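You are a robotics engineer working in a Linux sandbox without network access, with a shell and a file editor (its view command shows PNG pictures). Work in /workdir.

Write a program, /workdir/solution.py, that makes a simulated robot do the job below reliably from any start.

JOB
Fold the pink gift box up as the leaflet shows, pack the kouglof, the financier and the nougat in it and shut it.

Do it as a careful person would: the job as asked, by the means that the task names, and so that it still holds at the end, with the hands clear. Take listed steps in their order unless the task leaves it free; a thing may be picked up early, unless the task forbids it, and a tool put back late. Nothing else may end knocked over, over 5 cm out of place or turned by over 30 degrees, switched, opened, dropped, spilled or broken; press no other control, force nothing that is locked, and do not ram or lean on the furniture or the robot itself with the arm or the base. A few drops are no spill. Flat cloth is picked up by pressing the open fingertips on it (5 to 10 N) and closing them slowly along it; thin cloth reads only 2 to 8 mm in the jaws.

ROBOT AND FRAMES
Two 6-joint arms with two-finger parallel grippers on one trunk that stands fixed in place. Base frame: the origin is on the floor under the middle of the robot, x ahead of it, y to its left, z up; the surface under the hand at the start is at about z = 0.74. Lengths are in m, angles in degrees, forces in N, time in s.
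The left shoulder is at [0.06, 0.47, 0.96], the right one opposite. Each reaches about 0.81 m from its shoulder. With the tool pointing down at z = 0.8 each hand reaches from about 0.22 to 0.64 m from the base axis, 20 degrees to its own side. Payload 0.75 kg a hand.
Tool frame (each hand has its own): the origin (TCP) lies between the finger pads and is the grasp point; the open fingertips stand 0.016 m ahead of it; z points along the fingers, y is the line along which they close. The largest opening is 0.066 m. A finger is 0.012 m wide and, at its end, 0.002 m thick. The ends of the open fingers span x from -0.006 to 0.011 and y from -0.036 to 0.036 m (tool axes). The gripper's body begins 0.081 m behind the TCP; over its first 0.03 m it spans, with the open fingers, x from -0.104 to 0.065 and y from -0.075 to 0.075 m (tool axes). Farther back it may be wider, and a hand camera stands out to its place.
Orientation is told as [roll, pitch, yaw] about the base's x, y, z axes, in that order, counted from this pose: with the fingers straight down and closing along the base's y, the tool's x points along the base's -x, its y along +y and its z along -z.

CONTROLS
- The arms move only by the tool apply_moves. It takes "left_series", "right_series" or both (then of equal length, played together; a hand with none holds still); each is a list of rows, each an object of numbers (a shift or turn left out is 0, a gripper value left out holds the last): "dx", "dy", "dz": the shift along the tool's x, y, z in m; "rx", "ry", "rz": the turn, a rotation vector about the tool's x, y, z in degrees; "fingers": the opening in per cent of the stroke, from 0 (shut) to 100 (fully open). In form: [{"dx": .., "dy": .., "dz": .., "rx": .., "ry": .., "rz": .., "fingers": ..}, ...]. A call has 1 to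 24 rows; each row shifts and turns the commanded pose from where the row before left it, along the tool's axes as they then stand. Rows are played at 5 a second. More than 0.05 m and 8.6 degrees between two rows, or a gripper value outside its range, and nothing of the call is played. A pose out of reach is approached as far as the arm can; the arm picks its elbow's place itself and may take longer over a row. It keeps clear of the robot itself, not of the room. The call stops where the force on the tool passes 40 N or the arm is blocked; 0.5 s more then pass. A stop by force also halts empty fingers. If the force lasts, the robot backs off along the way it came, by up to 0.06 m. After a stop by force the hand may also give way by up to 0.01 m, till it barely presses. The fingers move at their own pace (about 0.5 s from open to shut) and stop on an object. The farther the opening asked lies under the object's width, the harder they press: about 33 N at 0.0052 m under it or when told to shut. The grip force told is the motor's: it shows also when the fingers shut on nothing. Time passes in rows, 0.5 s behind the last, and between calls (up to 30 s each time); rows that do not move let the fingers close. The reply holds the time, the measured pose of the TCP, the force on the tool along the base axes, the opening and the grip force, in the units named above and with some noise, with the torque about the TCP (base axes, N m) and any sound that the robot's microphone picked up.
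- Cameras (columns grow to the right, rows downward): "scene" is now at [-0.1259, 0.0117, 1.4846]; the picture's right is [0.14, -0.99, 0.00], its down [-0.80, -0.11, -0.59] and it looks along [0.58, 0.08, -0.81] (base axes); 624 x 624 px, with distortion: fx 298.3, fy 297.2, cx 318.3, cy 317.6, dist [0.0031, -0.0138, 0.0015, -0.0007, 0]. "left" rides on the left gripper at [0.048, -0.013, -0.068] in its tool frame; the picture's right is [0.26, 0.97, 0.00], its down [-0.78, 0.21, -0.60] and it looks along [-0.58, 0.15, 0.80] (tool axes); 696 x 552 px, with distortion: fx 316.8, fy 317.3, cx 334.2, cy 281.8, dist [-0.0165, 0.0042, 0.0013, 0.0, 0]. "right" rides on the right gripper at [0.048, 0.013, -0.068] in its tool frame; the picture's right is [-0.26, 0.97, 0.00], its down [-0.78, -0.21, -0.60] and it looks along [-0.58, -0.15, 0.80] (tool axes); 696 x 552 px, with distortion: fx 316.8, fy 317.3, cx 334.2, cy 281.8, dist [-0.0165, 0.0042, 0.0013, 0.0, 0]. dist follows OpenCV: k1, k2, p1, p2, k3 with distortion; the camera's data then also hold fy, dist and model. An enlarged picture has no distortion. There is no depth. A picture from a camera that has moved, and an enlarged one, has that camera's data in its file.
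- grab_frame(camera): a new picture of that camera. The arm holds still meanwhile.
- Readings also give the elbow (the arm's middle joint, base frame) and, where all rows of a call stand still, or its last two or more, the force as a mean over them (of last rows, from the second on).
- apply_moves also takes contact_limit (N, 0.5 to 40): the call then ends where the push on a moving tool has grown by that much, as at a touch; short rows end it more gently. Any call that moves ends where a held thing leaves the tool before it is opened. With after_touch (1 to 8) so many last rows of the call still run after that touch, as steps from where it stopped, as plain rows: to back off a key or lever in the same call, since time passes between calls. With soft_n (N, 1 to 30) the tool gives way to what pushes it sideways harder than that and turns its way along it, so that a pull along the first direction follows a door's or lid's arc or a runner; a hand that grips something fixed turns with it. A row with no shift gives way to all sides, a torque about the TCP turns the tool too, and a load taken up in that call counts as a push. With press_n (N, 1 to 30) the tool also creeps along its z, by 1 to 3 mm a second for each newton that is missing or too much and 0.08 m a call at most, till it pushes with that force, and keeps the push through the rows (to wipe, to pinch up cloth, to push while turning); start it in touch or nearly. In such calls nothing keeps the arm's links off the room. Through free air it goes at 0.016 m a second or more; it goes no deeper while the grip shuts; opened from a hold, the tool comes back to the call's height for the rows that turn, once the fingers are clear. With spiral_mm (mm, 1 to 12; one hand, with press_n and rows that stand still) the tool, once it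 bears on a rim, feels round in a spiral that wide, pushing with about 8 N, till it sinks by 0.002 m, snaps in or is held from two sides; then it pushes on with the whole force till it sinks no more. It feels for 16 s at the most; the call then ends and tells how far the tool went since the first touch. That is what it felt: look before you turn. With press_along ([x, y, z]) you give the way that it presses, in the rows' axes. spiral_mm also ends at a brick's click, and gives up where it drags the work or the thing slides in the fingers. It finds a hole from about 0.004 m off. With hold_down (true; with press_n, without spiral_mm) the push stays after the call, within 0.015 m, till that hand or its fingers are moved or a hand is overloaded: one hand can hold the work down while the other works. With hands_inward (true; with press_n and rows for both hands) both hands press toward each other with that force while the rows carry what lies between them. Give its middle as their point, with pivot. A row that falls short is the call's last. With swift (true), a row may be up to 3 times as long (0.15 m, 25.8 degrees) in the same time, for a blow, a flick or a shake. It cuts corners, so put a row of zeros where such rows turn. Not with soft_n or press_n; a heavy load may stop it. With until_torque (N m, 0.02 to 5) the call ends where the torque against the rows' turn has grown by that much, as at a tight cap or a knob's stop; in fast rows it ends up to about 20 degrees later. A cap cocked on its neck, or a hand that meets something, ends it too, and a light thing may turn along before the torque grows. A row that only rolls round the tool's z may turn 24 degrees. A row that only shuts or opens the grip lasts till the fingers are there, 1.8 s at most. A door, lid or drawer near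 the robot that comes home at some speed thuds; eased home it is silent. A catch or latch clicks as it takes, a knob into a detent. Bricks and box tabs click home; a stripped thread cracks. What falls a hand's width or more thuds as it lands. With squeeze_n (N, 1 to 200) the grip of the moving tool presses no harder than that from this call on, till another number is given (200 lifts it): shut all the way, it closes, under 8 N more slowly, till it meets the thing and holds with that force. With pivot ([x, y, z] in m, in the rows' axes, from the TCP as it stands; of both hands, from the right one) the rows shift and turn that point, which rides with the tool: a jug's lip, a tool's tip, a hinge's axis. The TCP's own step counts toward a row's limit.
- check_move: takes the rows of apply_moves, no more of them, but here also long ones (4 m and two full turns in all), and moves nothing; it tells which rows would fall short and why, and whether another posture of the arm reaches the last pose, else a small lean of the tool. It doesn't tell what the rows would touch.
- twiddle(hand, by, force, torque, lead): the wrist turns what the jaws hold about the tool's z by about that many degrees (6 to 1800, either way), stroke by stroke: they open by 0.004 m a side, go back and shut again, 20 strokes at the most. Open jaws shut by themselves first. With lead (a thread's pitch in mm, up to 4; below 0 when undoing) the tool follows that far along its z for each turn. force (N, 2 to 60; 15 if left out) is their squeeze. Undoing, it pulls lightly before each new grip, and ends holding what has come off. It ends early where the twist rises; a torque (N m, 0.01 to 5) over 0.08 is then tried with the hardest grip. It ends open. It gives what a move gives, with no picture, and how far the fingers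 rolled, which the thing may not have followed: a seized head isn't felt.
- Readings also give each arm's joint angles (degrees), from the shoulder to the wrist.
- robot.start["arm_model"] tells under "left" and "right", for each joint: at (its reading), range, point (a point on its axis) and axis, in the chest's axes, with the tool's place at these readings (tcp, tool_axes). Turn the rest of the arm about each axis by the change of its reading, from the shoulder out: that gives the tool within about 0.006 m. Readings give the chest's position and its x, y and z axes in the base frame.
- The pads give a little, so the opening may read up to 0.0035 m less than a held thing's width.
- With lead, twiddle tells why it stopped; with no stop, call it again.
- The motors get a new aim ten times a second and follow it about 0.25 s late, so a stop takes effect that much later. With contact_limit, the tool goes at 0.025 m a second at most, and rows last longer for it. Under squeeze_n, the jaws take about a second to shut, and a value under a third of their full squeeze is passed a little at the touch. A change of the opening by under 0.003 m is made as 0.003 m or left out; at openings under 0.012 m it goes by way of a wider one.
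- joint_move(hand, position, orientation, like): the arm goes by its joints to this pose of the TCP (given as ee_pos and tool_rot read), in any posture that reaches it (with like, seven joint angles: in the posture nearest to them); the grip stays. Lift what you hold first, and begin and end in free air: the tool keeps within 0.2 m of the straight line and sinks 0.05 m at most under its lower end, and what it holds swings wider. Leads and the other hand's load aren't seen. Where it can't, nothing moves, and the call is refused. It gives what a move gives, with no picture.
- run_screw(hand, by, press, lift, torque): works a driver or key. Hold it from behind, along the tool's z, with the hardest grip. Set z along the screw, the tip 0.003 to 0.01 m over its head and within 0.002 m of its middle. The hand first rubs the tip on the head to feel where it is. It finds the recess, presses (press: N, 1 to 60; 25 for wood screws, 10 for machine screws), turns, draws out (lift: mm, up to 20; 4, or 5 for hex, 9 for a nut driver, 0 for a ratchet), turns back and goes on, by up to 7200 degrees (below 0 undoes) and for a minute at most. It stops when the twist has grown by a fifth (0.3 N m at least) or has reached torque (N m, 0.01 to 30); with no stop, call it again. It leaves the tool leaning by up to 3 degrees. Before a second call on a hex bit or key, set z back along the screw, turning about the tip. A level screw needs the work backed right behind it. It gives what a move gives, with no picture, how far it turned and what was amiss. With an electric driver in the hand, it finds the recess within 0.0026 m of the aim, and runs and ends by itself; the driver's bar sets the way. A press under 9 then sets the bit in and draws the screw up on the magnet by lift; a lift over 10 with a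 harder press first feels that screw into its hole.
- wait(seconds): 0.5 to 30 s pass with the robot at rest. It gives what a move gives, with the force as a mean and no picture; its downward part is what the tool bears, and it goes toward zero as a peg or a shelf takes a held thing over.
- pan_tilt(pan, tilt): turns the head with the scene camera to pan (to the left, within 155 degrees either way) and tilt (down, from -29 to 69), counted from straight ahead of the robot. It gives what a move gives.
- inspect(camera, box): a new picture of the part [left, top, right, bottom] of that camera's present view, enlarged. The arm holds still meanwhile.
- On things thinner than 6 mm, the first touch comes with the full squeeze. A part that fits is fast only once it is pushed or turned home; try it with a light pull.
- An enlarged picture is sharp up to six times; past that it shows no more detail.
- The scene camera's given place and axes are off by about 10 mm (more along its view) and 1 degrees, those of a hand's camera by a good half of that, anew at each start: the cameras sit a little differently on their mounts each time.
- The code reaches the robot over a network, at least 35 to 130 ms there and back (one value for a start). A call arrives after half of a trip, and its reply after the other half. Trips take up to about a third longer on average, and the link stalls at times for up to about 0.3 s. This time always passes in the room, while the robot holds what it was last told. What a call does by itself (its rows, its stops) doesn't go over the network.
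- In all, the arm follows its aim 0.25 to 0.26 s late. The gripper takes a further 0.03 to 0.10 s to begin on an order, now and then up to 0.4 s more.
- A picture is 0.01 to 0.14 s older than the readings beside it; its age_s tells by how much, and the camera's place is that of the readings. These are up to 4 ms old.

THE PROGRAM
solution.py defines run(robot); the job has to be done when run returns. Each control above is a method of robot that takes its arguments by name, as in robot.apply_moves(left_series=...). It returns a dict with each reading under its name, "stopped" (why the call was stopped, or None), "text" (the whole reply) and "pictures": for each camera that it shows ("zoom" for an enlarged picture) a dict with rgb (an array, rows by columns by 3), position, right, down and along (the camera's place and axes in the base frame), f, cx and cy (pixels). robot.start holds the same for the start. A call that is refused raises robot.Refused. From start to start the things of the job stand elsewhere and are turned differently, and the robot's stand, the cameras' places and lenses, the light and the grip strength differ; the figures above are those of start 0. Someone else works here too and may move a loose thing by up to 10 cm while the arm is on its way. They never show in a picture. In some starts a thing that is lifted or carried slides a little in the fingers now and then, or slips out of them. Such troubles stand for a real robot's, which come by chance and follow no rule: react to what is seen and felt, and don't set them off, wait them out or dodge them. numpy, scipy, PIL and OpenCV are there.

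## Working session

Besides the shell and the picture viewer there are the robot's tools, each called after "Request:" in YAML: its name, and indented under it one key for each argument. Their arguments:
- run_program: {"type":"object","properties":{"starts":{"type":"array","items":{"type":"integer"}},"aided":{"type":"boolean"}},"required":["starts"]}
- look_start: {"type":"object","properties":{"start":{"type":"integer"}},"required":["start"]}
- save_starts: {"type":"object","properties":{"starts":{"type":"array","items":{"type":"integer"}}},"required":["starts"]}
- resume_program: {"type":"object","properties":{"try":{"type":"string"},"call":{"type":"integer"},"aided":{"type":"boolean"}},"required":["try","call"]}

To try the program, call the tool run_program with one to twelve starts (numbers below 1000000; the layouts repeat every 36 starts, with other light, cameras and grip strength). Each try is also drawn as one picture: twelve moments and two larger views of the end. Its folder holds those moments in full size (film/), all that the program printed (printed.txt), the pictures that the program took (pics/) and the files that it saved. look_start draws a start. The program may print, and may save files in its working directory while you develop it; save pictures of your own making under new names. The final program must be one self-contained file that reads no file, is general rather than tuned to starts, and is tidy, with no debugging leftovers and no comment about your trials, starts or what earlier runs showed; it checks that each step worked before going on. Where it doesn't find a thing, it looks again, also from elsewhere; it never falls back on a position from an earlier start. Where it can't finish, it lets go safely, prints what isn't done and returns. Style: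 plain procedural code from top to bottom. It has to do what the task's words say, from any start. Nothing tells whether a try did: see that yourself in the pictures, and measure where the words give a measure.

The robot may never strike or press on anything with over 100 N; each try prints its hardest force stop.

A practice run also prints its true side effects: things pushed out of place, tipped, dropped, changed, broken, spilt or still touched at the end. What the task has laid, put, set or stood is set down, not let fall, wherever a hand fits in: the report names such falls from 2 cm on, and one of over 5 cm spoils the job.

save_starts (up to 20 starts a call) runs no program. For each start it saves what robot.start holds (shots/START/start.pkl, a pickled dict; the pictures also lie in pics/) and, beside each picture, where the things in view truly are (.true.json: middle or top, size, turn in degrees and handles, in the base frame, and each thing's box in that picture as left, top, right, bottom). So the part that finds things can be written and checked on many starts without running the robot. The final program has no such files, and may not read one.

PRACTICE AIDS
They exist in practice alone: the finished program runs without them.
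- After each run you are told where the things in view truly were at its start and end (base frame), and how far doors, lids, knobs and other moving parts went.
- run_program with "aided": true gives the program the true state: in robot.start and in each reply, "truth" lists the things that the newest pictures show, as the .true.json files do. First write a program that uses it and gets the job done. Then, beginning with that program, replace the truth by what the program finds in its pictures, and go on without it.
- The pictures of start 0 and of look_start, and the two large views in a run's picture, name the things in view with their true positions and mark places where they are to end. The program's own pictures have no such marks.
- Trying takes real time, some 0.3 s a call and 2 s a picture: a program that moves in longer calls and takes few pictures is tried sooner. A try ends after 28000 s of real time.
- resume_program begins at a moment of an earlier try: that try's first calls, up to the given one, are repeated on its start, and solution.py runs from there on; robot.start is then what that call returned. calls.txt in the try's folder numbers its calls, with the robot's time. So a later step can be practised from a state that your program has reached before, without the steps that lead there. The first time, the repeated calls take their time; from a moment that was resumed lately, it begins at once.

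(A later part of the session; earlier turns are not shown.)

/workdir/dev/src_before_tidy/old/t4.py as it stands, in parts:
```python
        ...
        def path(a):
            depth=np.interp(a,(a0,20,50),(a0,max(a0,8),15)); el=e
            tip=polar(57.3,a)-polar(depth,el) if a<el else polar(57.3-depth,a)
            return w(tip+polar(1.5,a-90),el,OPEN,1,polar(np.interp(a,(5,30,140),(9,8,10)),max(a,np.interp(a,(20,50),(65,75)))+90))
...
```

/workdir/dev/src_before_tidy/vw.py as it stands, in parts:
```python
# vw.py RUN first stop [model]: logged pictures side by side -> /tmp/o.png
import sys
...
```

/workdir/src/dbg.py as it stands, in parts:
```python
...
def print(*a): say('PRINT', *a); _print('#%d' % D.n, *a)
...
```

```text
truly, at the end (base frame, m): pink gift box middle [0.326, 0.111, 0.741], turned -87.0 degrees; twine spool middle [0.365, -0.39, 0.757], turned 180.0 degrees; pink gift box left wall top middle [0.321, 0.216, 0.8], turned to 88.7 degrees (shut 90.0, open 0.0); pink gift box left outer wall middle [0.321, 0.22, 0.771], turned to 89.5 degrees (shut 90.0, open 0.0); pink gift box left front ear middle [0.292, 0.215, 0.769], turned to 89.4 degrees (shut 90.0, open 0.0); pink gift box left inner wall middle [0.321, 0.212, 0.771], turned to 90.6 degrees (shut 90.0, open 0.0); pink gift box left lid wing middle [0.323, 0.207, 0.776], turned to 93.4 degrees (shut 90.0, open 0.0); twine spool middle [0.485, -0.39, 0.757], turned 180.0 degrees; slate platter middle [0.435, 0.57, 0.743], turned -90.0 degrees; pink gift box lid middle [0.327, 0.111, 0.797], turned to 91.4 degrees (shut 90.0, open 0.0); gold cake dish middle [0.479, -0.24, 0.744], turned 99.0 degrees; pink gift box front wall middle [0.274, 0.109, 0.77], turned to 89.2 degrees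 (shut 90.0, open 0.0); pink gift box tuck flap middle [0.277, 0.109, 0.769], turned to 88.2 degrees (shut 90.0, open 0.0); pink gift box back wall middle [0.377, 0.114, 0.771], turned to 91.3 degrees (shut 90.0, open 0.0)
truly, parts that move: pink gift box right outer wall turns from 90 (shut) to 0 (open) degrees: -0 at the start, -0.1 to 90.4 on the way, 89.5 at the end; pink gift box right front ear turns from 90 (shut) to 0 (open) degrees: -0 at the start, -27.8 to 147.9 on the way, 89.4 at the end; pink gift box right wall top turns from 90 (shut) to 0 (open) degrees: -0 at the start, -0.6 to 96.2 on the way, 88.4 at the end; pink gift box front wall turns from 90 (shut) to 0 (open) degrees: 0 at the start, 0 to 148.4 on the way, 89.2 at the end; pink gift box right back ear turns from 90 (shut) to 0 (open) degrees: 0 at the start, -36.3 to 143.4 on the way, 89.5 at the end; pink gift box back wall turns from 90 (shut) to 0 (open) degrees: -0 at the start, -0 to 148.9 on the way, 91.3 at the end; pink gift box right inner wall turns from 90 (shut) to 0 (open) degrees: 0 at the start, 0 to 109 on the way, 90.9 at the end; pink gift box right lid wing turns from 90 (shut) to 0 (open) degrees: 0 at the start, -1.1 to 165.7 on the way, 98.3 at the end
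The box is folded, packed and shut.

start 26: the program ran to its end; ended at 1480 s after 811 calls; force stops 0; side effects: none; picture: runs/114_start26/film.png
truly, at the start (base frame, m): pink gift box middle [0.264, 0.004, 0.741], turned -97.0 degrees; kouglof middle [0.346, -0.286, 0.755], turned -95.0 degrees; pink gift box inside top [0.268, 0.004, 0.743], turned -97.0 degrees; financier middle [0.425, -0.292, 0.753], turned -95.0 degrees; nougat middle [0.505, -0.299, 0.754], turned -95.0 degrees; twine spool middle [0.365, -0.44, 0.757], turned -180.0 degrees; twine spool middle [0.485, -0.44, 0.757], turned -180.0 degrees; gold cake dish middle [0.425, -0.292, 0.744], turned -95.0 degrees; pink gift box back wall middle [0.344, -0.006, 0.741], turned to -0.0 degrees (shut 90.0, open 0.0); pink gift box lid middle [0.422, -0.016, 0.741], turned to -0.0 degrees (shut 90.0, open 0.0); pink gift box left back ear middle [0.359, 0.12, 0.741], turned to 0.0 degrees (shut 90.0, open 0.0); pink gift box left lid wing middle [0.438, 0.101, 0.741], turned to 0.0 degrees (shut 90.0, open 0.0); pink gift box left outer wall middle [0.282, 0.141, 0.741], turned to -0.0 degrees (shut 90.0, open 0.0); pink gift box right back ear middle [0.326, -0.132, 0.741], turned to 0.0 degrees (shut 90.0, open 0.0); pink gift box tuck flap middle [0.497, -0.026, 0.741], turned to -0.0 degrees (shut 90.0, open 0.0); pink gift box right lid wing middle [0.407, -0.133, 0.741], turned to 0.0 degrees (shut 90.0, open 0.0)
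truly, at the end (base frame, m): pink gift box middle [0.319, 0.113, 0.741], turned -86.0 degrees; twine spool middle [0.365, -0.44, 0.757], turned -180.0 degrees; pink gift box left wall top middle [0.313, 0.218, 0.8], turned to 90.1 degrees (shut 90.0, open 0.0); pink gift box left outer wall middle [0.313, 0.221, 0.771], turned to 89.5 degrees (shut 90.0, open 0.0); pink gift box left front ear middle [0.283, 0.216, 0.769], turned to 89.4 degrees (shut 90.0, open 0.0); pink gift box left inner wall middle [0.313, 0.214, 0.771], turned to 89.2 degrees (shut 90.0, open 0.0); pink gift box left lid wing middle [0.315, 0.207, 0.776], turned to 98.1 degrees (shut 90.0, open 0.0); slate platter middle [0.435, 0.52, 0.743], turned -90.0 degrees; twine spool middle [0.485, -0.44, 0.757], turned -180.0 degrees; gold cake dish middle [0.426, -0.292, 0.744], turned -95.0 degrees; pink gift box lid middle [0.32, 0.113, 0.797], turned to 91.3 degrees (shut 90.0, open 0.0); pink gift box front wall middle [0.268, 0.11, 0.77], turned to 89.1 degrees (shut 90.0, open 0.0); pink gift box tuck flap middle [0.271, 0.11, 0.769], turned to 88.2 degrees (shut 90.0, open 0.0); pink gift box back wall middle [0.37, 0.116, 0.771], turned to 91.3 degrees (shut 90.0, open 0.0)
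truly, parts that move: pink gift box back wall turns from 90 (shut) to 0 (open) degrees: -0 at the start, -0 to 151.9 on the way, 91.3 at the end; pink gift box lid turns from 90 (shut) to 0 (open) degrees: -0 at the start, -42.9 to 91.4 on the way, 91.3 at the end; pink gift box left back ear turns from 90 (shut) to 0 (open) degrees: 0 at the start, -47.9 to 149.1 on the way, 89.5 at the end; pink gift box left lid wing turns from 90 (shut) to 0 (open) degrees: 0 at the start, 0 to 165.9 on the way, 98.1 at the end; pink gift box left outer wall turns from 90 (shut) to 0 (open) degrees: -0 at the start, -0.1 to 90.7 on the way, 89.5 at the end; pink gift box right back ear turns from 90 (shut) to 0 (open) degrees: 0 at the start, -47.9 to 139.5 on the way, 89.5 at the end; pink gift box tuck flap turns from 90 (shut) to 0 (open) degrees: -0 at the start, -3.8 to 116.5 on the way, 88.2 at the end; pink gift box right lid wing turns from 90 (shut) to 0 (open) degrees: 0 at the start, -0.1 to 164 on the way, 97.2 at the end
While lifting the lid: the right arm does not reach [385.  60. 744.].
The box is folded, packed and shut.

start 27: the program ran to its end; ended at 1543 s after 886 calls; force stops 2, the hardest at 43 N; side effects: wj kouglof was dropped, not set down; kouglof was let fall 8 cm into its place; picture: runs/114_start27/film.png
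truly, at the start (base frame, m): pink gift box middle [0.339, 0.189, 0.741], turned -84.0 degrees; kouglof middle [0.433, -0.209, 0.755], turned -30.0 degrees; pink gift box inside top [0.343, 0.19, 0.743], turned -84.0 degrees; financier middle [0.473, -0.14, 0.753], turned -30.0 degrees; nougat middle [0.513, -0.07, 0.754], turned -30.0 degrees; pink gift box front wall middle [0.259, 0.18, 0.741], turned to 0.0 degrees (shut 90.0, open 0.0); pink gift box right inner wall middle [0.362, -0.011, 0.741], turned to 0.0 degrees (shut 90.0, open 0.0); pink gift box back wall middle [0.419, 0.199, 0.741], turned to -0.0 degrees (shut 90.0, open 0.0); pink gift box right front ear middle [0.275, 0.054, 0.741], turned to -0.0 degrees (shut 90.0, open 0.0); pink gift box right outer wall middle [0.355, 0.053, 0.741], turned to -0.0 degrees (shut 90.0, open 0.0); pink gift box right wall top middle [0.358, 0.021, 0.741], turned to -0.0 degrees (shut 90.0, open 0.0); gold cake dish middle [0.473, -0.14, 0.744], turned -30.0 degrees; pink gift box left front ear middle [0.246, 0.307, 0.741], turned to -0.0 degrees (shut 90.0, open 0.0); pink gift box left outer wall middle [0.324, 0.326, 0.741], turned to -0.0 degrees (shut 90.0, open 0.0); pink gift box right back ear middle [0.432, 0.072, 0.741], turned to 0.0 degrees (shut 90.0, open 0.0); pink gift box left back ear middle [0.403, 0.325, 0.741], turned to 0.0 degrees (shut 90.0, open 0.0)
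truly, at the end (base frame, m): pink gift box middle [0.307, 0.044, 0.741], turned -43.0 degrees; kouglof middle [0.335, -0.009, 0.754], turned 124.0 degrees; pink gift box inside top [0.309, 0.047, 0.743], turned -43.0 degrees; financier middle [0.275, 0.086, 0.752], turned 58.0 degrees; nougat middle [0.356, 0.02, 0.761], turned -42.0 degrees; twine spool middle [0.415, -0.34, 0.757], turned 180.0 degrees; pink gift box left lid wing middle [0.274, 0.147, 0.854], turned to 97.8 degrees (shut 90.0, open 0.0); pink gift box tuck flap middle [0.374, 0.117, 0.915], turned to 10.0 degrees (shut 90.0, open 0.0); pink gift box left back ear middle [0.249, 0.137, 0.769], turned to 89.4 degrees (shut 90.0, open 0.0); pink gift box left wall top middle [0.229, 0.115, 0.8], turned to 89.9 degrees (shut 90.0, open 0.0); pink gift box lid middle [0.356, 0.097, 0.845], turned to -23.4 degrees (shut 90.0, open 0.0); twine spool middle [0.535, -0.34, 0.757], turned 180.0 degrees; pink gift box left outer wall middle [0.227, 0.118, 0.771], turned to 89.5 degrees (shut 90.0, open 0.0); pink gift box left inner wall middle [0.232, 0.113, 0.771], turned to 89.3 degrees (shut 90.0, open 0.0); slate platter middle [0.485, 0.62, 0.743], turned -90.0 degrees; pink gift box left front ear middle [0.21, 0.094, 0.769], turned to 89.4 degrees (shut 90.0, open 0.0)
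truly, parts that move: pink gift box front wall turns from 90 (shut) to 0 (open) degrees: 0 at the start, 0 to 148.6 on the way, 89.8 at the end; pink gift box right inner wall turns from 90 (shut) to 0 (open) degrees: 0 at the start, -6.1 to 110 on the way, 95.5 at the end; pink gift box back wall turns from 90 (shut) to 0 (open) degrees: -0 at the start, -0 to 152.6 on the way, 89.5 at the end; pink gift box right front ear turns from 90 (shut) to 0 (open) degrees: -0 at the start, -28.6 to 149.2 on the way, 89.4 at the end; pink gift box right outer wall turns from 90 (shut) to 0 (open) degrees: -0 at the start, -0.1 to 94 on the way, 89.5 at the end; pink gift box right wall top turns from 90 (shut) to 0 (open) degrees: -0 at the start, -2.1 to 89.2 on the way, 83.8 at the end; pink gift box left front ear turns from 90 (shut) to 0 (open) degrees: -0 at the start, -28.6 to 153 on the way, 89.4 at the end; pink gift box left outer wall turns from 90 (shut) to 0 (open) degrees: -0 at the start, -0.1 to 90.6 on the way, 89.5 at the end
While folding the right back ear: a move was stopped: stopped in row 3 (left hand): the force on the tool passed its limit at 43 N (the readings are from after the stop); the commanded pose is now the measured one.
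While locking the right wall: a move was stopped: stopped in row 4 (right hand): the force on the tool passed its limit at 40 N (the readings are from after the stop); the commanded pose is now the measured one.
While packing the cakes: the cake has slipped out of the fingers.
While packing the cakes: the cake has slipped out of the fingers.
While packing the cakes: the nougat is not in sight.
Not done: packing the cakes, shutting the box (the nougat is not in sight).

start 28: the program ran to its end; ended at 1445 s after 817 calls; force stops 0; side effects: none; picture: runs/114_start28/film.png
truly, at the start (base frame, m): pink gift box middle [0.344, 0.075, 0.741], turned -75.0 degrees; kouglof middle [0.491, -0.244, 0.755], turned -110.0 degrees; pink gift box inside top [0.348, 0.076, 0.743], turned -75.0 degrees; financier middle [0.566, -0.271, 0.753], turned -110.0 degrees; nougat middle [0.641, -0.298, 0.754], turned -110.0 degrees; pink gift box back wall middle [0.422, 0.095, 0.741], turned to -0.0 degrees (shut 90.0, open 0.0); pink gift box front wall middle [0.266, 0.055, 0.741], turned to 0.0 degrees (shut 90.0, open 0.0); pink gift box right outer wall middle [0.378, -0.058, 0.741], turned to -0.0 degrees (shut 90.0, open 0.0); twine spool middle [0.365, -0.44, 0.757], turned 180.0 degrees; pink gift box right back ear middle [0.452, -0.029, 0.741], turned to 0.0 degrees (shut 90.0, open 0.0); pink gift box right front ear middle [0.299, -0.068, 0.741], turned to -0.0 degrees (shut 90.0, open 0.0); pink gift box left outer wall middle [0.309, 0.208, 0.741], turned to -0.0 degrees (shut 90.0, open 0.0); pink gift box right inner wall middle [0.394, -0.12, 0.741], turned to 0.0 degrees (shut 90.0, open 0.0); pink gift box left back ear middle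 [0.388, 0.218, 0.741], turned to 0.0 degrees (shut 90.0, open 0.0); pink gift box lid middle [0.498, 0.115, 0.741], turned to -0.0 degrees (shut 90.0, open 0.0); pink gift box left front ear middle [0.235, 0.178, 0.741], turned to -0.0 degrees (shut 90.0, open 0.0)
truly, at the end (base frame, m): pink gift box middle [0.32, 0.104, 0.741], turned -90.0 degrees; twine spool middle [0.365, -0.44, 0.757], turned 180.0 degrees; pink gift box left wall top middle [0.319, 0.209, 0.8], turned to 89.3 degrees (shut 90.0, open 0.0); pink gift box left outer wall middle [0.319, 0.213, 0.771], turned to 89.5 degrees (shut 90.0, open 0.0); pink gift box left front ear middle [0.29, 0.209, 0.769], turned to 89.4 degrees (shut 90.0, open 0.0); slate platter middle [0.435, 0.52, 0.743], turned -90.0 degrees; pink gift box left inner wall middle [0.319, 0.206, 0.771], turned to 90.0 degrees (shut 90.0, open 0.0); pink gift box left lid wing middle [0.32, 0.198, 0.776], turned to 98.1 degrees (shut 90.0, open 0.0); twine spool middle [0.485, -0.44, 0.757], turned 180.0 degrees; pink gift box lid middle [0.32, 0.104, 0.797], turned to 91.3 degrees (shut 90.0, open 0.0); pink gift box front wall middle [0.268, 0.104, 0.77], turned to 89.1 degrees (shut 90.0, open 0.0); pink gift box tuck flap middle [0.271, 0.104, 0.769], turned to 88.2 degrees (shut 90.0, open 0.0); pink gift box back wall middle [0.371, 0.104, 0.771], turned to 91.3 degrees (shut 90.0, open 0.0); gold cake dish middle [0.566, -0.271, 0.744], turned -110.0 degrees
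truly, parts that move: pink gift box back wall turns from 90 (shut) to 0 (open) degrees: -0 at the start, -0 to 150 on the way, 91.3 at the end; pink gift box front wall turns from 90 (shut) to 0 (open) degrees: 0 at the start, 0 to 148.7 on the way, 89.1 at the end; pink gift box right outer wall turns from 90 (shut) to 0 (open) degrees: -0 at the start, -0.1 to 90.5 on the way, 89.6 at the end; pink gift box right back ear turns from 90 (shut) to 0 (open) degrees: 0 at the start, -41 to 145.4 on the way, 89.5 at the end; pink gift box right front ear turns from 90 (shut) to 0 (open) degrees: -0 at the start, -28.8 to 147.7 on the way, 89.4 at the end; pink gift box left outer wall turns from 90 (shut) to 0 (open) degrees: -0 at the start, -0.1 to 90.6 on the way, 89.5 at the end; pink gift box right inner wall turns from 90 (shut) to 0 (open) degrees: 0 at the start, 0 to 108.8 on the way, 84.6 at the end; pink gift box left back ear turns from 90 (shut) to 0 (open) degrees: 0 at the start, -41 to 147.7 on the way, 89.5 at the end
The box is folded, packed and shut.

start 29: the program ran to its end; ended at 1473 s after 800 calls; force stops 0; side effects: wj dish was pushed out of place; picture: runs/114_start29/film.png
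truly, at the start (base frame, m): pink gift box middle [0.286, 0.088, 0.741], turned -88.0 degrees; kouglof middle [0.42, -0.115, 0.755], turned 180.0 degrees; pink gift box inside top [0.29, 0.088, 0.743], turned -88.0 degrees; financier middle [0.419, -0.195, 0.753], turned 180.0 degrees; nougat middle [0.418, -0.275, 0.754], turned 180.0 degrees; gold cake dish middle [0.419, -0.195, 0.744], turned 180.0 degrees; pink gift box right inner wall middle [0.294, -0.113, 0.741], turned to 0.0 degrees (shut 90.0, open 0.0); pink gift box right wall top middle [0.293, -0.082, 0.741], turned to -0.0 degrees (shut 90.0, open 0.0); pink gift box right back ear middle [0.37, -0.036, 0.741], turned to 0.0 degrees (shut 90.0, open 0.0); pink gift box right outer wall middle [0.292, -0.05, 0.741], turned to -0.0 degrees (shut 90.0, open 0.0); pink gift box right lid wing middle [0.45, -0.024, 0.741], turned to 0.0 degrees (shut 90.0, open 0.0); pink gift box right front ear middle [0.212, -0.043, 0.741], turned to -0.0 degrees (shut 90.0, open 0.0); pink gift box front wall middle [0.206, 0.085, 0.741], turned to 0.0 degrees (shut 90.0, open 0.0); pink gift box back wall middle [0.367, 0.091, 0.741], turned to -0.0 degrees (shut 90.0, open 0.0); twine spool middle [0.315, -0.44, 0.757], turned 180.0 degrees; twine spool middle [0.435, -0.44, 0.757], turned 180.0 degrees
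truly, at the end (base frame, m): pink gift box middle [0.385, -0.085, 0.741], turned -84.0 degrees; kouglof middle [0.398, -0.084, 0.754], turned 13.0 degrees; pink gift box inside top [0.389, -0.085, 0.743], turned -84.0 degrees; financier middle [0.386, -0.028, 0.752], turned 15.0 degrees; nougat middle [0.405, -0.145, 0.753], turned 3.0 degrees; twine spool middle [0.315, -0.44, 0.757], turned 180.0 degrees; slate platter middle [0.385, 0.52, 0.743], turned -90.0 degrees; twine spool middle [0.443, -0.487, 0.757], turned 168.0 degrees; pink gift box right lid wing middle [0.406, -0.178, 0.838], turned to 96.5 degrees (shut 90.0, open 0.0); gold cake dish middle [0.447, -0.32, 0.744], turned -174.0 degrees; pink gift box right wall top middle [0.396, -0.19, 0.799], turned to 94.3 degrees (shut 90.0, open 0.0); pink gift box right front ear middle [0.367, -0.193, 0.769], turned to 89.4 degrees (shut 90.0, open 0.0); pink gift box right outer wall middle [0.397, -0.193, 0.771], turned to 89.6 degrees (shut 90.0, open 0.0); pink gift box right inner wall middle [0.396, -0.186, 0.771], turned to 85.0 degrees (shut 90.0, open 0.0); pink gift box tuck flap middle [0.371, -0.087, 0.891], turned to 68.3 degrees (shut 90.0, open 0.0); pink gift box lid middle [0.416, -0.082, 0.846], turned to 21.8 degrees (shut 90.0, open 0.0)
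truly, parts that move: pink gift box right inner wall turns from 90 (shut) to 0 (open) degrees: 0 at the start, 0 to 108.7 on the way, 85 at the end; pink gift box right wall top turns from 90 (shut) to 0 (open) degrees: -0 at the start, -0.6 to 98.3 on the way, 94.3 at the end; pink gift box right back ear turns from 90 (shut) to 0 (open) degrees: 0 at the start, -51.9 to 144.3 on the way, 89.4 at the end; pink gift box right outer wall turns from 90 (shut) to 0 (open) degrees: -0 at the start, -0.1 to 90.4 on the way, 89.6 at the end; pink gift box right lid wing turns from 90 (shut) to 0 (open) degrees: 0 at the start, -5.1 to 163.9 on the way, 96.5 at the end; pink gift box right front ear turns from 90 (shut) to 0 (open) degrees: -0 at the start, -29.9 to 153.1 on the way, 89.4 at the end; pink gift box front wall turns from 90 (shut) to 0 (open) degrees: 0 at the start, 0 to 148.9 on the way, 90.1 at the end; pink gift box back wall turns from 90 (shut) to 0 (open) degrees: -0 at the start, -0 to 152.9 on the way, 91.2 at the end
While tucking the flap in: the box has been moved.
While tucking the flap in: the box has been moved.
While tucking the flap in: the box has been moved.
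Not done: shutting the box (tucking the flap in did not work).
```

```bash
cd /workdir/runs; cp ../solution.py ../dev/solution_114.py; ls 114_start29; ls 114_start29/pics | wc -l; ls 114_start29/pics | tail -5; tail -75 114_start29/calls.txt | cut -c1-110 | awk 'NR%1==0' | head -80
```

```text
calls.txt
film
film.png
pics
printed.txt
solution.py
304
852_left.png
853_scene.json
853_scene.png
854_left.json
854_left.png
726 1319.7 s joint_move
727 1323.8 s apply_moves
728 1323.8 s grab_frame
729 1328.0 s grab_frame
730 1328.2 s grab_frame
731 1333.3 s joint_move
732 1337.3 s apply_moves
733 1337.3 s inspect
734 1341.1 s joint_move
735 1345.7 s apply_moves
736 1345.8 s grab_frame
737 1348.6 s grab_frame
738 1348.7 s grab_frame
739 1352.3 s joint_move
740 1356.7 s apply_moves
741 1356.7 s inspect
742 1358.1 s grab_frame
743 1358.3 s inspect
744 1361.0 s joint_move
745 1364.5 s apply_moves
746 1364.5 s inspect
747 1364.7 s grab_frame
748 1364.9 s inspect
749 1368.7 s apply_moves
750 1371.1 s apply_moves
751 1371.9 s joint_move
752 1375.2 s apply_moves
753 1375.2 s inspect
754 1378.9 s joint_move
755 1383.0 s apply_moves
756 1383.1 s grab_frame
757 1386.3 s grab_frame
758 1386.5 s grab_frame
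759 1391.0 s joint_move
760 1395.2 s apply_moves
761 1395.2 s inspect
762 1398.6 s joint_move
763 1402.1 s apply_moves
764 1402.1 s inspect
765 1402.4 s grab_frame
766 1402.6 s inspect
767 1406.0 s apply_moves
768 1408.3 s apply_moves
769 1409.1 s joint_move
770 1412.4 s apply_moves
771 1412.5 s inspect
772 1413.6 s grab_frame
773 1413.8 s inspect
774 1419.2 s joint_move
775 1423.7 s apply_moves
776 1423.8 s grab_frame
777 1426.4 s grab_frame
778 1426.6 s grab_frame
779 1429.8 s joint_move
780 1434.2 s apply_moves
781 1434.2 s inspect
782 1435.6 s joint_move
783 1439.5 s apply_moves
784 1439.5 s inspect
785 1439.8 s grab_frame
786 1439.9 s inspect
787 1445.2 s apply_moves
788 1447.6 s apply_moves
789 1448.3 s joint_move
790 1452.0 s apply_moves
791 1452.0 s inspect
792 1455.1 s joint_move
793 1459.2 s apply_moves
794 1459.5 s grab_frame
795 1462.5 s grab_frame
796 1462.7 s grab_frame
797 1466.1 s apply_moves
798 1468.4 s apply_moves
799 1469.2 s joint_move
800 1473.0 s apply_moves
```

View /workdir/runs/114_start29/film.png

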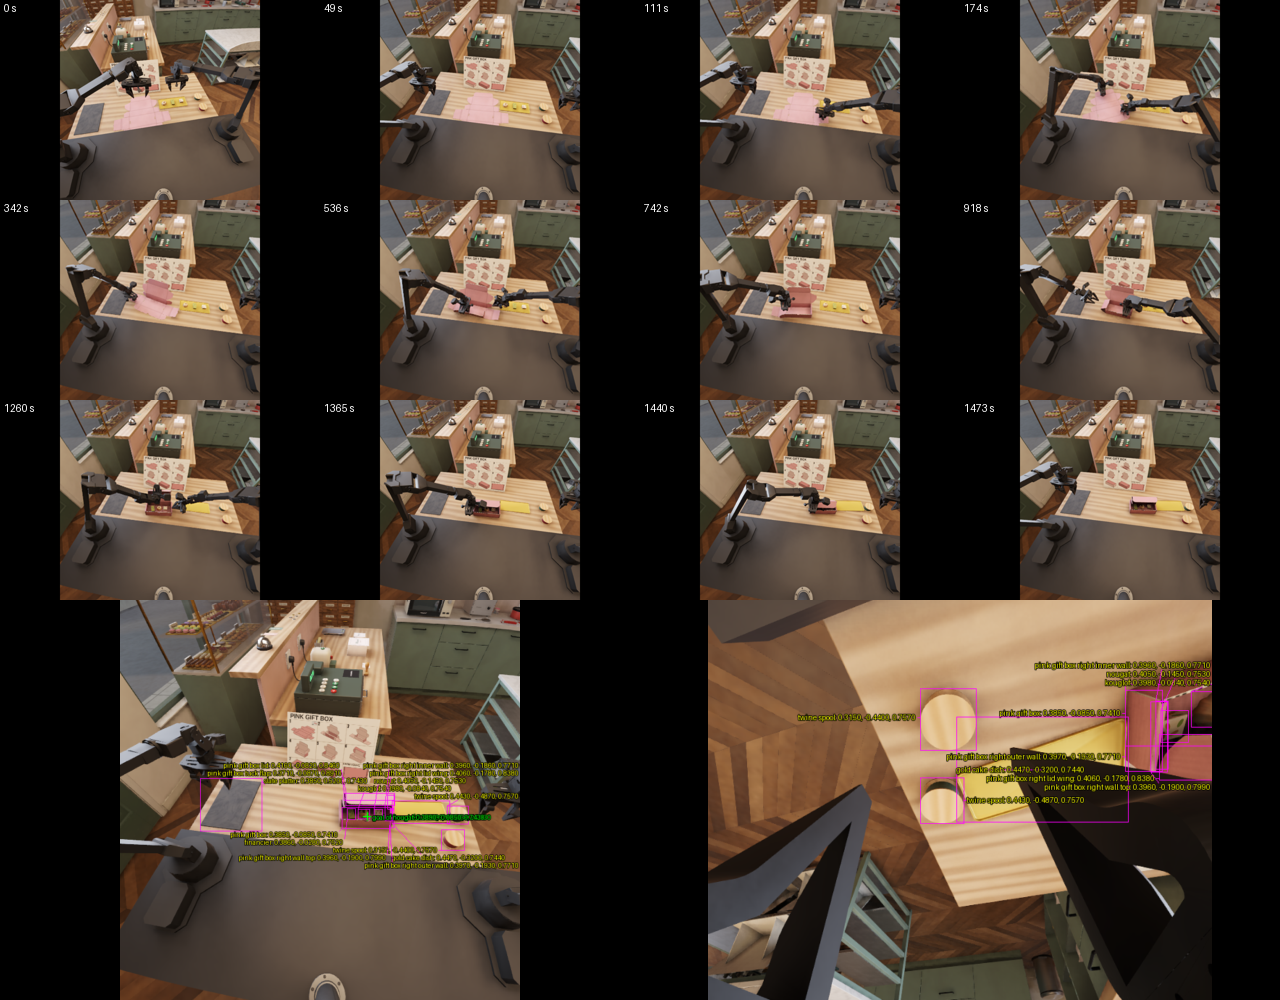

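```bash
cd /workdir/runs; cat > /workdir/src/sheet.py <<'EOF'
# sheet.py RUN first last [cols] [size]: the program's own pictures -> /tmp/o.png
import sys,glob,cv2,numpy as np,os
run,a,b=sys.argv[1],int(sys.argv[2]),int(sys.argv[3]); cols=int(sys.argv[4]) if len(sys.argv)>4 else 4; S=int(sys.argv[5]) if len(sys.argv)>5 else 320
fs=sorted((int(os.path.basename(f).split('_')[0]),f) for f in glob.glob('/workdir/runs/%s/pics/*.png'%run))
out=[]
for n,f in fs:
    if a<=n<=b and ('scene' not in f or os.environ.get('ALL')):
        im=cv2.imread(f); im=cv2.resize(im,(S,S),interpolation=cv2.INTER_AREA); cv2.putText(im,os.path.basename(f)[:-4],(4,16),0,0.55,(0,255,255),2); out.append(im)
out=out[:cols*4]; out+=[np.zeros((S,S,3),'u1')]*(-len(out)%cols)
cv2.imwrite('/tmp/o.png',np.vstack([np.hstack(out[i:i+cols]) for i in range(0,len(out),cols)])); print(len(out))
EOF
ls 114_start29/pics | grep png | sort -n | tail -48 | tr '\n' ' '; sed -n 690,726p 114_start29/calls.txt | cut -c1-60 | tr '\n' ';'; python3 ../src/sheet.py 114_start29 735 790
```

```text
714_zoom.png 715_zoom.png 716_zoom.png 717_zoom.png 720_zoom.png 727_zoom.png 728_zoom.png 731_zoom.png 742_zoom.png 752_zoom.png 759_zoom.png 762_zoom.png 770_zoom.png 786_left.png 787_scene.png 788_left.png 791_zoom.png 794_left.png 795_scene.png 796_left.png 799_zoom.png 800_scene.png 801_zoom.png 804_zoom.png 805_scene.png 806_zoom.png 811_zoom.png 814_left.png 815_scene.png 816_left.png 819_zoom.png 822_zoom.png 823_scene.png 824_zoom.png 829_zoom.png 830_scene.png 831_zoom.png 834_left.png 835_scene.png 836_left.png 839_zoom.png 842_zoom.png 843_scene.png 844_zoom.png 849_zoom.png 852_left.png 853_scene.png 854_left.png 690 1256.0 s apply_moves;691 1257.3 s apply_moves;692 1259.9 s wait;693 1261.9 s apply_moves;694 1261.9 s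 inspect;695 1264.0 s apply_moves;696 1265.1 s apply_moves;697 1265.9 s joint_move;698 1269.4 s apply_moves;699 1270.2 s joint_move;700 1274.7 s apply_moves;701 1274.8 s inspect;702 1275.8 s joint_move;703 1280.3 s apply_moves;704 1280.4 s inspect;705 1281.9 s apply_moves;706 1282.9 s apply_moves;707 1283.9 s apply_moves;708 1285.0 s apply_moves;709 1285.8 s apply_moves;710 1286.5 s apply_moves;711 1287.3 s apply_moves;712 1287.3 s inspect;713 1288.4 s joint_move;714 1292.1 s apply_moves;715 1293.3 s apply_moves;716 1298.7 s apply_moves;717 1301.0 s apply_moves;718 1303.4 s apply_moves;719 1306.2 s apply_moves;720 1307.7 s apply_moves;721 1309.1 s apply_moves;722 1309.8 s joint_move;723 1314.4 s apply_moves;724 1315.2 s joint_move;725 1318.9 s apply_moves;726 1319.7 s joint_move;8
```

View /tmp/o.png

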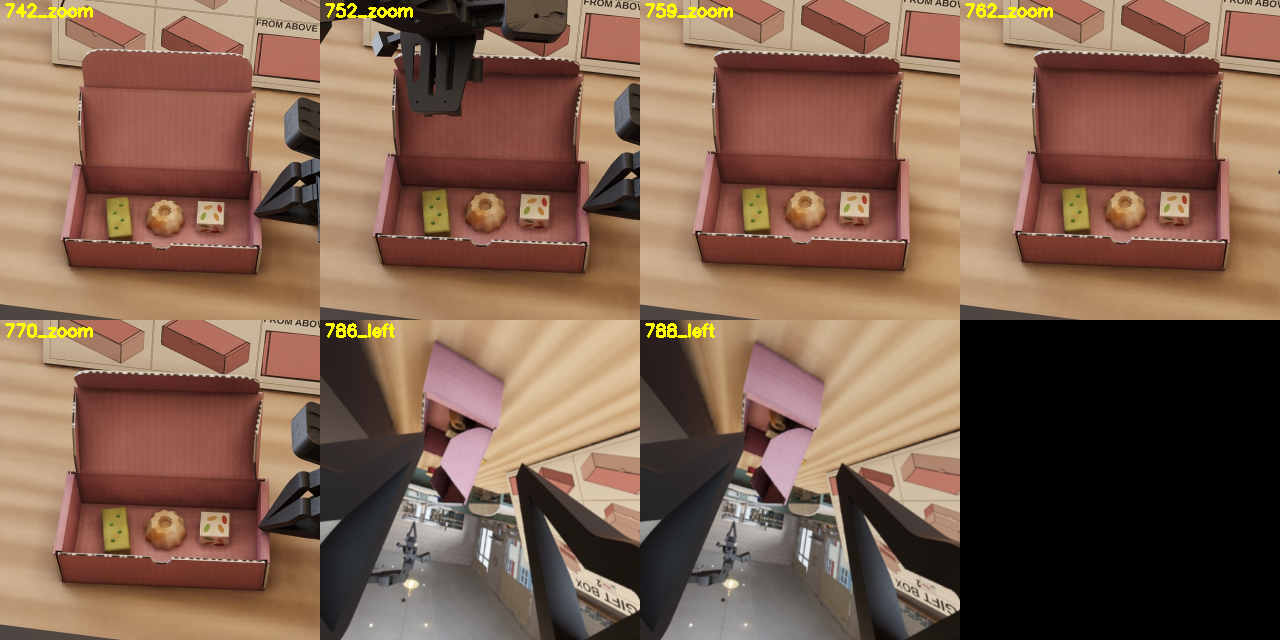

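```bash
cd /workdir; ls; ls src dev | head -120; wc -l src/*.py solution.py; ls runs | tail -30
```

```text
__pycache__
dev
pics
runs
shots
solution.py
src
start0
dev:
b2.py
b3.py
b_see_old.py
bench.py
cakes.py
cal1.py
col.py
d_ops_old.py
e1.py
e2.py
e3.py
e4.py
e5.py
e6.py
ex.py
id1.py
id2.py
id3.py
id4.py
kin.py
last.sh
lg.py
lib0.py
mk.sh
mkset.py
mont.py
q.py
rect.py
rs.py
sc.py
set.pkl
sl.py
sol_old.py
solution_114.py
src_before_tidy
sub.py
top.py
vis0.py

src:
a_base.py
b_see.py
bz_things.py
c_cal.py
chk.py
cy_station.py
cz_room.py
d_ops.py
data.py
data2.py
dbg.py
dry.py
dry20.sh
e_fold.py
ex.sh
exn.py
f_pack.py
g_job.py
lay.py
mk.sh
mv.py
off.py
old
remark.py
sheet.py
smap.py
sum.py
t.sh
tr.sh
v1.py
vw.py
   328 src/a_base.py
   407 src/b_see.py
   137 src/bz_things.py
   117 src/c_cal.py
    36 src/chk.py
    80 src/cy_station.py
   118 src/cz_room.py
   190 src/d_ops.py
    16 src/data.py
    17 src/data2.py
   143 src/dbg.py
    61 src/dry.py
   380 src/e_fold.py
    12 src/exn.py
   231 src/f_pack.py
   316 src/g_job.py
    22 src/lay.py
    14 src/mv.py
     4 src/off.py
    16 src/remark.py
    10 src/sheet.py
    23 src/smap.py
    19 src/sum.py
    11 src/v1.py
    13 src/vw.py
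  2304 solution.py
  5025 total
105_start52
105_start54
105_start55
106_start54
107_start54
108_start46
109_start49
110_start55
111_start36
111_start37
111_start38
111_start39
111_start40
111_start41
111_start42
111_start44
111_start45
111_start53
112_start39
113_start42
114_start20
114_start21
114_start22
114_start23
114_start24
114_start25
114_start26
114_start27
114_start28
114_start29
```

```bash
cd /workdir/src; cat a_base.py
```

```text
"""Fold the pink gift box, pack the three cakes in it and shut it.

Lengths are in mm, angles in degrees, forces in N.  A pose is a pair: the point
midway between the fingertips, and the tool's axes as the columns of a matrix.
The box frame has u to the right along the box, v toward the lid and z up.
"""
import contextlib
import itertools
import math
import re
from types import SimpleNamespace

import cv2
import numpy as np
from scipy.optimize import least_squares
from scipy.spatial import cKDTree
from scipy.spatial.transform import Rotation

X, Y, Z = np.eye(3)
HANDS = {"left": 1, "right": -1}
TABLE = 740.0
CARD = 3.0

state = SimpleNamespace()


class Trouble(Exception):
    """A step did not go as planned."""


class Refusal(Trouble):
    """The robot did not take a call."""


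# ---------------------------------------------------------------- geometry

def vec(*values):
    return np.array(values, float)


def unit(v):
    return np.asarray(v, float) / np.linalg.norm(v)


def sin(angle):
    return math.sin(math.radians(angle))


def cos(angle):
    return math.cos(math.radians(angle))


def turn(axis, angle):
    """Rotation about a unit axis."""
    return cv2.Rodrigues(np.asarray(axis, float) * math.radians(angle))[0]


def rotation_vector(matrix):
    return Rotation.from_matrix(matrix).as_rotvec(degrees=True)


def tool_axes(shaft, closing):
    """Tool axes for a hand that stands along `shaft` from its tips and closes along `closing`."""
    z = -unit(shaft)
    y = unit(closing - z * (closing @ z))
    return np.column_stack([np.cross(y, z), y, z])


def direction(azimuth, tilt):
    """Unit vector that leans by `tilt` from the vertical toward `azimuth`."""
    return vec(sin(tilt) * cos(azimuth), sin(tilt) * sin(azimuth), cos(tilt))


# ---------------------------------------------------------------- arm model

UPPER_ARM, ELBOW_SET, FOREARM = math.hypot(300, 60), math.degrees(math.atan2(60, 300)), 300.0
WRIST_TO_TIPS = vec(3.5, 0, 215.7)
TCP_TO_TIPS = vec(3.5, 0, 16)
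FLANGE = np.array([[0, 0, 1.0], [0, 1, 0], [-1, 0, 0]])
TOOL_DOWN = np.diag([-1.0, 1, -1])
JOINT_LOW = vec(-170, -100, 8, -165, 4, -172)
JOINT_HIGH = vec(170, 68, 172, 165, 123, 172)
STIFFNESS = vec(1500, 5300, 3500, 1000, 1200, 500)  # N mm per degree
FRICTION = vec(0.25, 0.66, 0.43, 0.15, 0.15, 0.3)   # degrees by which a moving joint trails
DROOP = vec(0, 2.3, 1.7, 3.3, 3.2, 0) / 1000        # degrees by which a joint sinks per mm of lever to the hand
OPEN = 66.0


def shoulder(hand):
    return vec(60, 470 * HANDS[hand], 960)


def chain(hand, q):
    """Pose of the tool, and a point on and the direction of each joint's axis."""
    side, base = HANDS[hand], shoulder(hand)
    waist = turn(Z, -side * q[0])
    elbow = base + waist @ turn(Y, q[1] + ELBOW_SET) @ Z * UPPER_ARM
    forearm = waist @ turn(Y, q[1] + q[2] - 90)
    wrist = elbow + forearm[:, 0] * FOREARM
    rolled = forearm @ turn(X, -side * q[3])
    bent = rolled @ turn(Y, q[4])
    axes = bent @ turn(X, -side * q[5]) @ FLANGE
    pivots = np.array([base, base, elbow, wrist, wrist, wrist])
    lines = np.array([-side * Z, waist[:, 1], waist[:, 1], -side * forearm[:, 0], rolled[:, 1], -side * bent[:, 0]])
    return (wrist + axes @ WRIST_TO_TIPS, axes), pivots, lines


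def forward(hand, q):
    return chain(hand, q)[0]


def inverse(hand, pose):
    """Joint angles for a pose; NaN where the arm is too short."""
    side = HANDS[hand]
    wrist = pose[0] - pose[1] @ WRIST_TO_TIPS - shoulder(hand)
    cosine = (wrist @ wrist - UPPER_ARM ** 2 - FOREARM ** 2) / (2 * UPPER_ARM * FOREARM)
    if cosine > 1:
        return np.full(6, np.nan)
    azimuth, bend = math.degrees(math.atan2(wrist[1], wrist[0])), math.degrees(math.acos(cosine))
    lean = math.degrees(math.atan2(math.hypot(*wrist[:2]), wrist[2])
                        - math.atan2(FOREARM * sin(bend), UPPER_ARM + FOREARM * cosine))
    m = (turn(Z, azimuth) @ turn(Y, lean + bend - 90)).T @ pose[1] @ FLANGE.T
    roll, pitch, spin = np.degrees([math.atan2(m[1, 0], -m[2, 0]), math.acos(np.clip(m[0, 0], -1, 1)),
                                    math.atan2(m[0, 1], m[0, 2])])
    return vec(-side * azimuth, lean - ELBOW_SET, bend + ELBOW_SET, -side * roll, pitch, -side * spin)


def deflection(hand, q, push):
    """By how much each joint's command has to lead for the hand to bear its own weight and to exert a force."""
    (point, axes), pivots, lines = chain(hand, q)
    return (DROOP * np.cross(lines, point - 140 * axes[:, 2] - pivots)[:, 2]
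            + np.cross(lines, point - pivots) @ push / STIFFNESS)


def reachable(hand, pose, margin=0.0):
    q = inverse(hand, pose) - state.arms[hand].offset
    return bool(np.all((q > JOINT_LOW + margin) & (q < JOINT_HIGH - margin)))


# ---------------------------------------------------------------- motion

def call(name, **arguments):
    """Use one of the robot's controls, keep its readings, count the clicks and notice a cake that is lost."""
    try:
        reply = getattr(state.robot, name)(**arguments)
    except state.robot.Refused as refusal:
        raise Refusal("%s was refused: %s" % (name, refusal)) from refusal
    if "left_ee_pos" in reply:
        state.reading = reply
    state.clicks += bool(re.search(r"heard:.*click", reply["text"]))
    if state.carrying and (gap("right") < state.carrying.width - 8 or "held thing left" in (reply.get("stopped") or "")):
        state.carrying = None
        resume_from_here("right")
        raise Trouble("the cake has slipped out of the fingers")
    return reply


def read_pose(hand):
    axes = Rotation.from_euler("xyz", state.reading[hand + "_tool_rot"], degrees=True).as_matrix() @ TOOL_DOWN
    return 1000 * np.array(state.reading[hand + "_ee_pos"]) + axes @ TCP_TO_TIPS, axes


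def read_joints(hand):
    return inverse(hand, read_pose(hand))


def actual(hand):
    """Where the tool really is: the readings corrected by the calibration."""
    return forward(hand, read_joints(hand) + state.arms[hand].offset)


def force(hand):
    return np.array(state.reading[hand + "_ft_force"])


def gap(hand):
    return 1000 * state.reading[hand + "_finger_gap"]


def resume_from_here(hand):
    """Take the arm's present pose as its aim.

    offset: true minus read joint angles; sag: what the joints' model misses; way: each joint's last direction.
    """
    arm, read = state.arms[hand], read_joints(hand)
    arm.push, arm.sag, arm.way = np.zeros(3), np.zeros(6), np.zeros(6)
    lead = deflection(hand, read, arm.push) * (hand not in state.holds)
    arm.command, arm.aim, arm.joints = forward(hand, read + lead), actual(hand), read + arm.offset + lead


def key(point, axes, opening=None, push=(0, 0, 0)):
    """A waypoint: a pose, the opening there, and the force that the tips are to exert there."""
    return SimpleNamespace(pose=(np.asarray(point, float), axes), opening=opening, push=np.asarray(push, float))


def between(a, b, share):
    twist = rotation_vector(a[1].T @ b[1])
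    return a[0] + (b[0] - a[0]) * share, a[1] @ turn(twist, share)


def distance(a, b, step, angle):
    """The number of rows that it takes from pose a to pose b."""
    return max(np.linalg.norm(b[0] - a[0]) / step, np.linalg.norm(rotation_vector(a[1].T @ b[1])) / angle)


def interpolate(hand, keys, step, angle):
    arm = state.arms[hand]
    last, rows = key(*arm.aim, arm.opening, arm.push), []
    for k in keys:
        opening = last.opening if k.opening is None else k.opening
        count = max(1, math.ceil(max(distance(last.pose, k.pose, step, angle), abs(opening - last.opening) / 25,
                                     np.linalg.norm(k.push - last.push) / 5) - 1e-6))
        for share in np.arange(1, count + 1) / count:
            rows.append(key(*between(last.pose, k.pose, share), last.opening + (opening - last.opening) * share,
                            last.push + (k.push - last.push) * share))
        last = rows[-1]
    return rows


def compensate(hand, row):
    """The pose to command so that the soft, sticky joints come to this row and exert its force."""
    arm = state.arms[hand]
    if not reachable(hand, row.pose):
        raise Trouble("the %s arm does not reach %s" % (hand, np.round(row.pose[0])))
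    q = inverse(hand, row.pose)
    q = q + deflection(hand, q, row.push) - arm.sag
    arm.way = np.clip(arm.way + (q - arm.joints) / 0.06, -1, 1)
    arm.joints, arm.aim, arm.push, arm.opening = q, row.pose, row.push, row.opening
    return forward(hand, q - arm.offset + arm.way * FRICTION)


def series(hand, commands):
    arm, rows = state.arms[hand], []
    for (point, axes), opening in commands:
        start, frame = arm.command
        shift = frame.T @ (point - start - (axes - frame) @ TCP_TO_TIPS) / 1000
        values = [*shift, *rotation_vector(frame.T @ axes), np.clip(100 * opening / OPEN, 0, 100)]
        rows.append(dict(zip(("dx", "dy", "dz", "rx", "ry", "rz", "fingers"), map(float, values))))
        arm.command = point, axes
    return rows


def in_short_steps(commands):
    """The commands, each a pose and an opening for each hand, with more between those that lie too far apart."""
    last, result = {hand: state.arms[hand].command for hand in commands[0]}, []
    for command in commands:
        parts = max(1, math.ceil(max(distance(last[hand], pose, 46, 8.2) for hand, (pose, _) in command.items())))
        result += [{hand: (between(last[hand], pose, part / parts), opening) for hand, (pose, opening) in command.items()}
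                   for part in range(1, parts + 1)]
        last = {hand: pose for hand, (pose, _) in command.items()}
    return result


def anchor(hand):
    """Give the command anew as an absolute pose, since the robot changes it at a stop or near its own body."""
    arm = state.arms[hand]
    if distance(actual(hand), arm.aim, 9, 3) > 1:
        resume_from_here(hand)
    point, axes = arm.command
    with contextlib.suppress(Refusal):
        call("joint_move", hand=hand, position=((point - axes @ TCP_TO_TIPS) / 1000).tolist(),
             orientation=Rotation.from_matrix(axes @ TOOL_DOWN).as_euler("xyz", degrees=True).tolist(),
             like=state.reading[hand + "_joint angles"])


def play(paths, **options):
    """Play rows, given for one hand or both, in calls of at most 24."""
    for hand, rows in paths.items():
        for row in rows:
            if not reachable(hand, row.pose):
                raise Trouble("the %s arm does not reach %s" % (hand, np.round(row.pose[0])))
    queue = [{hand: (compensate(hand, row), row.opening) for hand, rows in paths.items() for row in rows[i:i + 1] or rows[-1:]}
             for i in range(max(map(len, paths.values())))]
    while queue:
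        queue, before = in_short_steps(queue), {hand: vars(arm).copy() for hand, arm in state.arms.items()}
        rows = {hand + "_series": series(hand, [command[hand] for command in queue[:24]]) for hand in queue[0]}
        stopped = call("apply_moves", **rows, **options)["stopped"]
        if not stopped:
            queue = queue[24:]
            continue
        for hand in HANDS:
            resume_from_here(hand)
        row = re.search(r"row (\d+).*held thing left", stopped)
        if not row:
            raise Trouble("a move was stopped: " + stopped)
        # Card that slides off a finger is no mishap: the other hand takes up its hold again, and the move goes on.
        for hand, arm in state.arms.items():
            vars(arm).update(before[hand], command=arm.command)
        idle = {hand: (arm["command"], arm["opening"]) for hand, arm in before.items() if hand not in paths}
        waiting = {hand: (state.arms[hand].command, opening) for hand, (_, opening) in queue[int(row.group(1)) - 1].items()}
        queue = [{**idle, **command} for command in [waiting] * 3 + queue[int(row.group(1)) - 1:]]


def move(hand, *keys, step=30.0, angle=7.0, **options):
    """Go through waypoints on straight lines, by at most `step` and `angle` a row."""
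    play({hand: interpolate(hand, keys, step, angle)}, **options)


def joint_rows(hand, first, last):
    """Rows that go from one waypoint to another by the joints, which is safe from the wrist's limits."""
    start, end = inverse(hand, first.pose), inverse(hand, last.pose)
    probes = [forward(hand, start + (end - start) * share) for share in np.linspace(0, 1, 9)]
    count = math.ceil(8 * max(distance(a, b, 36, 7.2) for a, b in zip(probes, probes[1:])) - 1e-3)
    opening = state.arms[hand].opening if last.opening is None else last.opening
    return [key(*forward(hand, start + (end - start) * i / count), opening) for i in range(1, count + 1)]


def here(hand):
    arm = state.arms[hand]
    return key(*arm.aim, arm.opening)


def swing(hand, goal):
    if not reachable(hand, goal.pose):
        raise Trouble("the %s arm does not reach %s" % (hand, np.round(goal.pose[0])))
    return joint_rows(hand, here(hand), goal) or [goal]


def settle(hand, tolerance=1.8, bearing=np.zeros(3)):
    """Make up for what the joints' model misses here, except in the direction in which the tips bear on something."""
    arm = state.arms[hand]
    for _ in range(3):
        point, axes = actual(hand)
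        point = point - bearing * ((point - arm.aim[0]) @ bearing)
        if np.linalg.norm(point - arm.aim[0]) < tolerance:
            return
        arm.sag = arm.sag + 0.7 * (inverse(hand, (point, axes)) - inverse(hand, arm.aim))
        play({hand: [key(*arm.aim, arm.opening, arm.push)] * 2})
```

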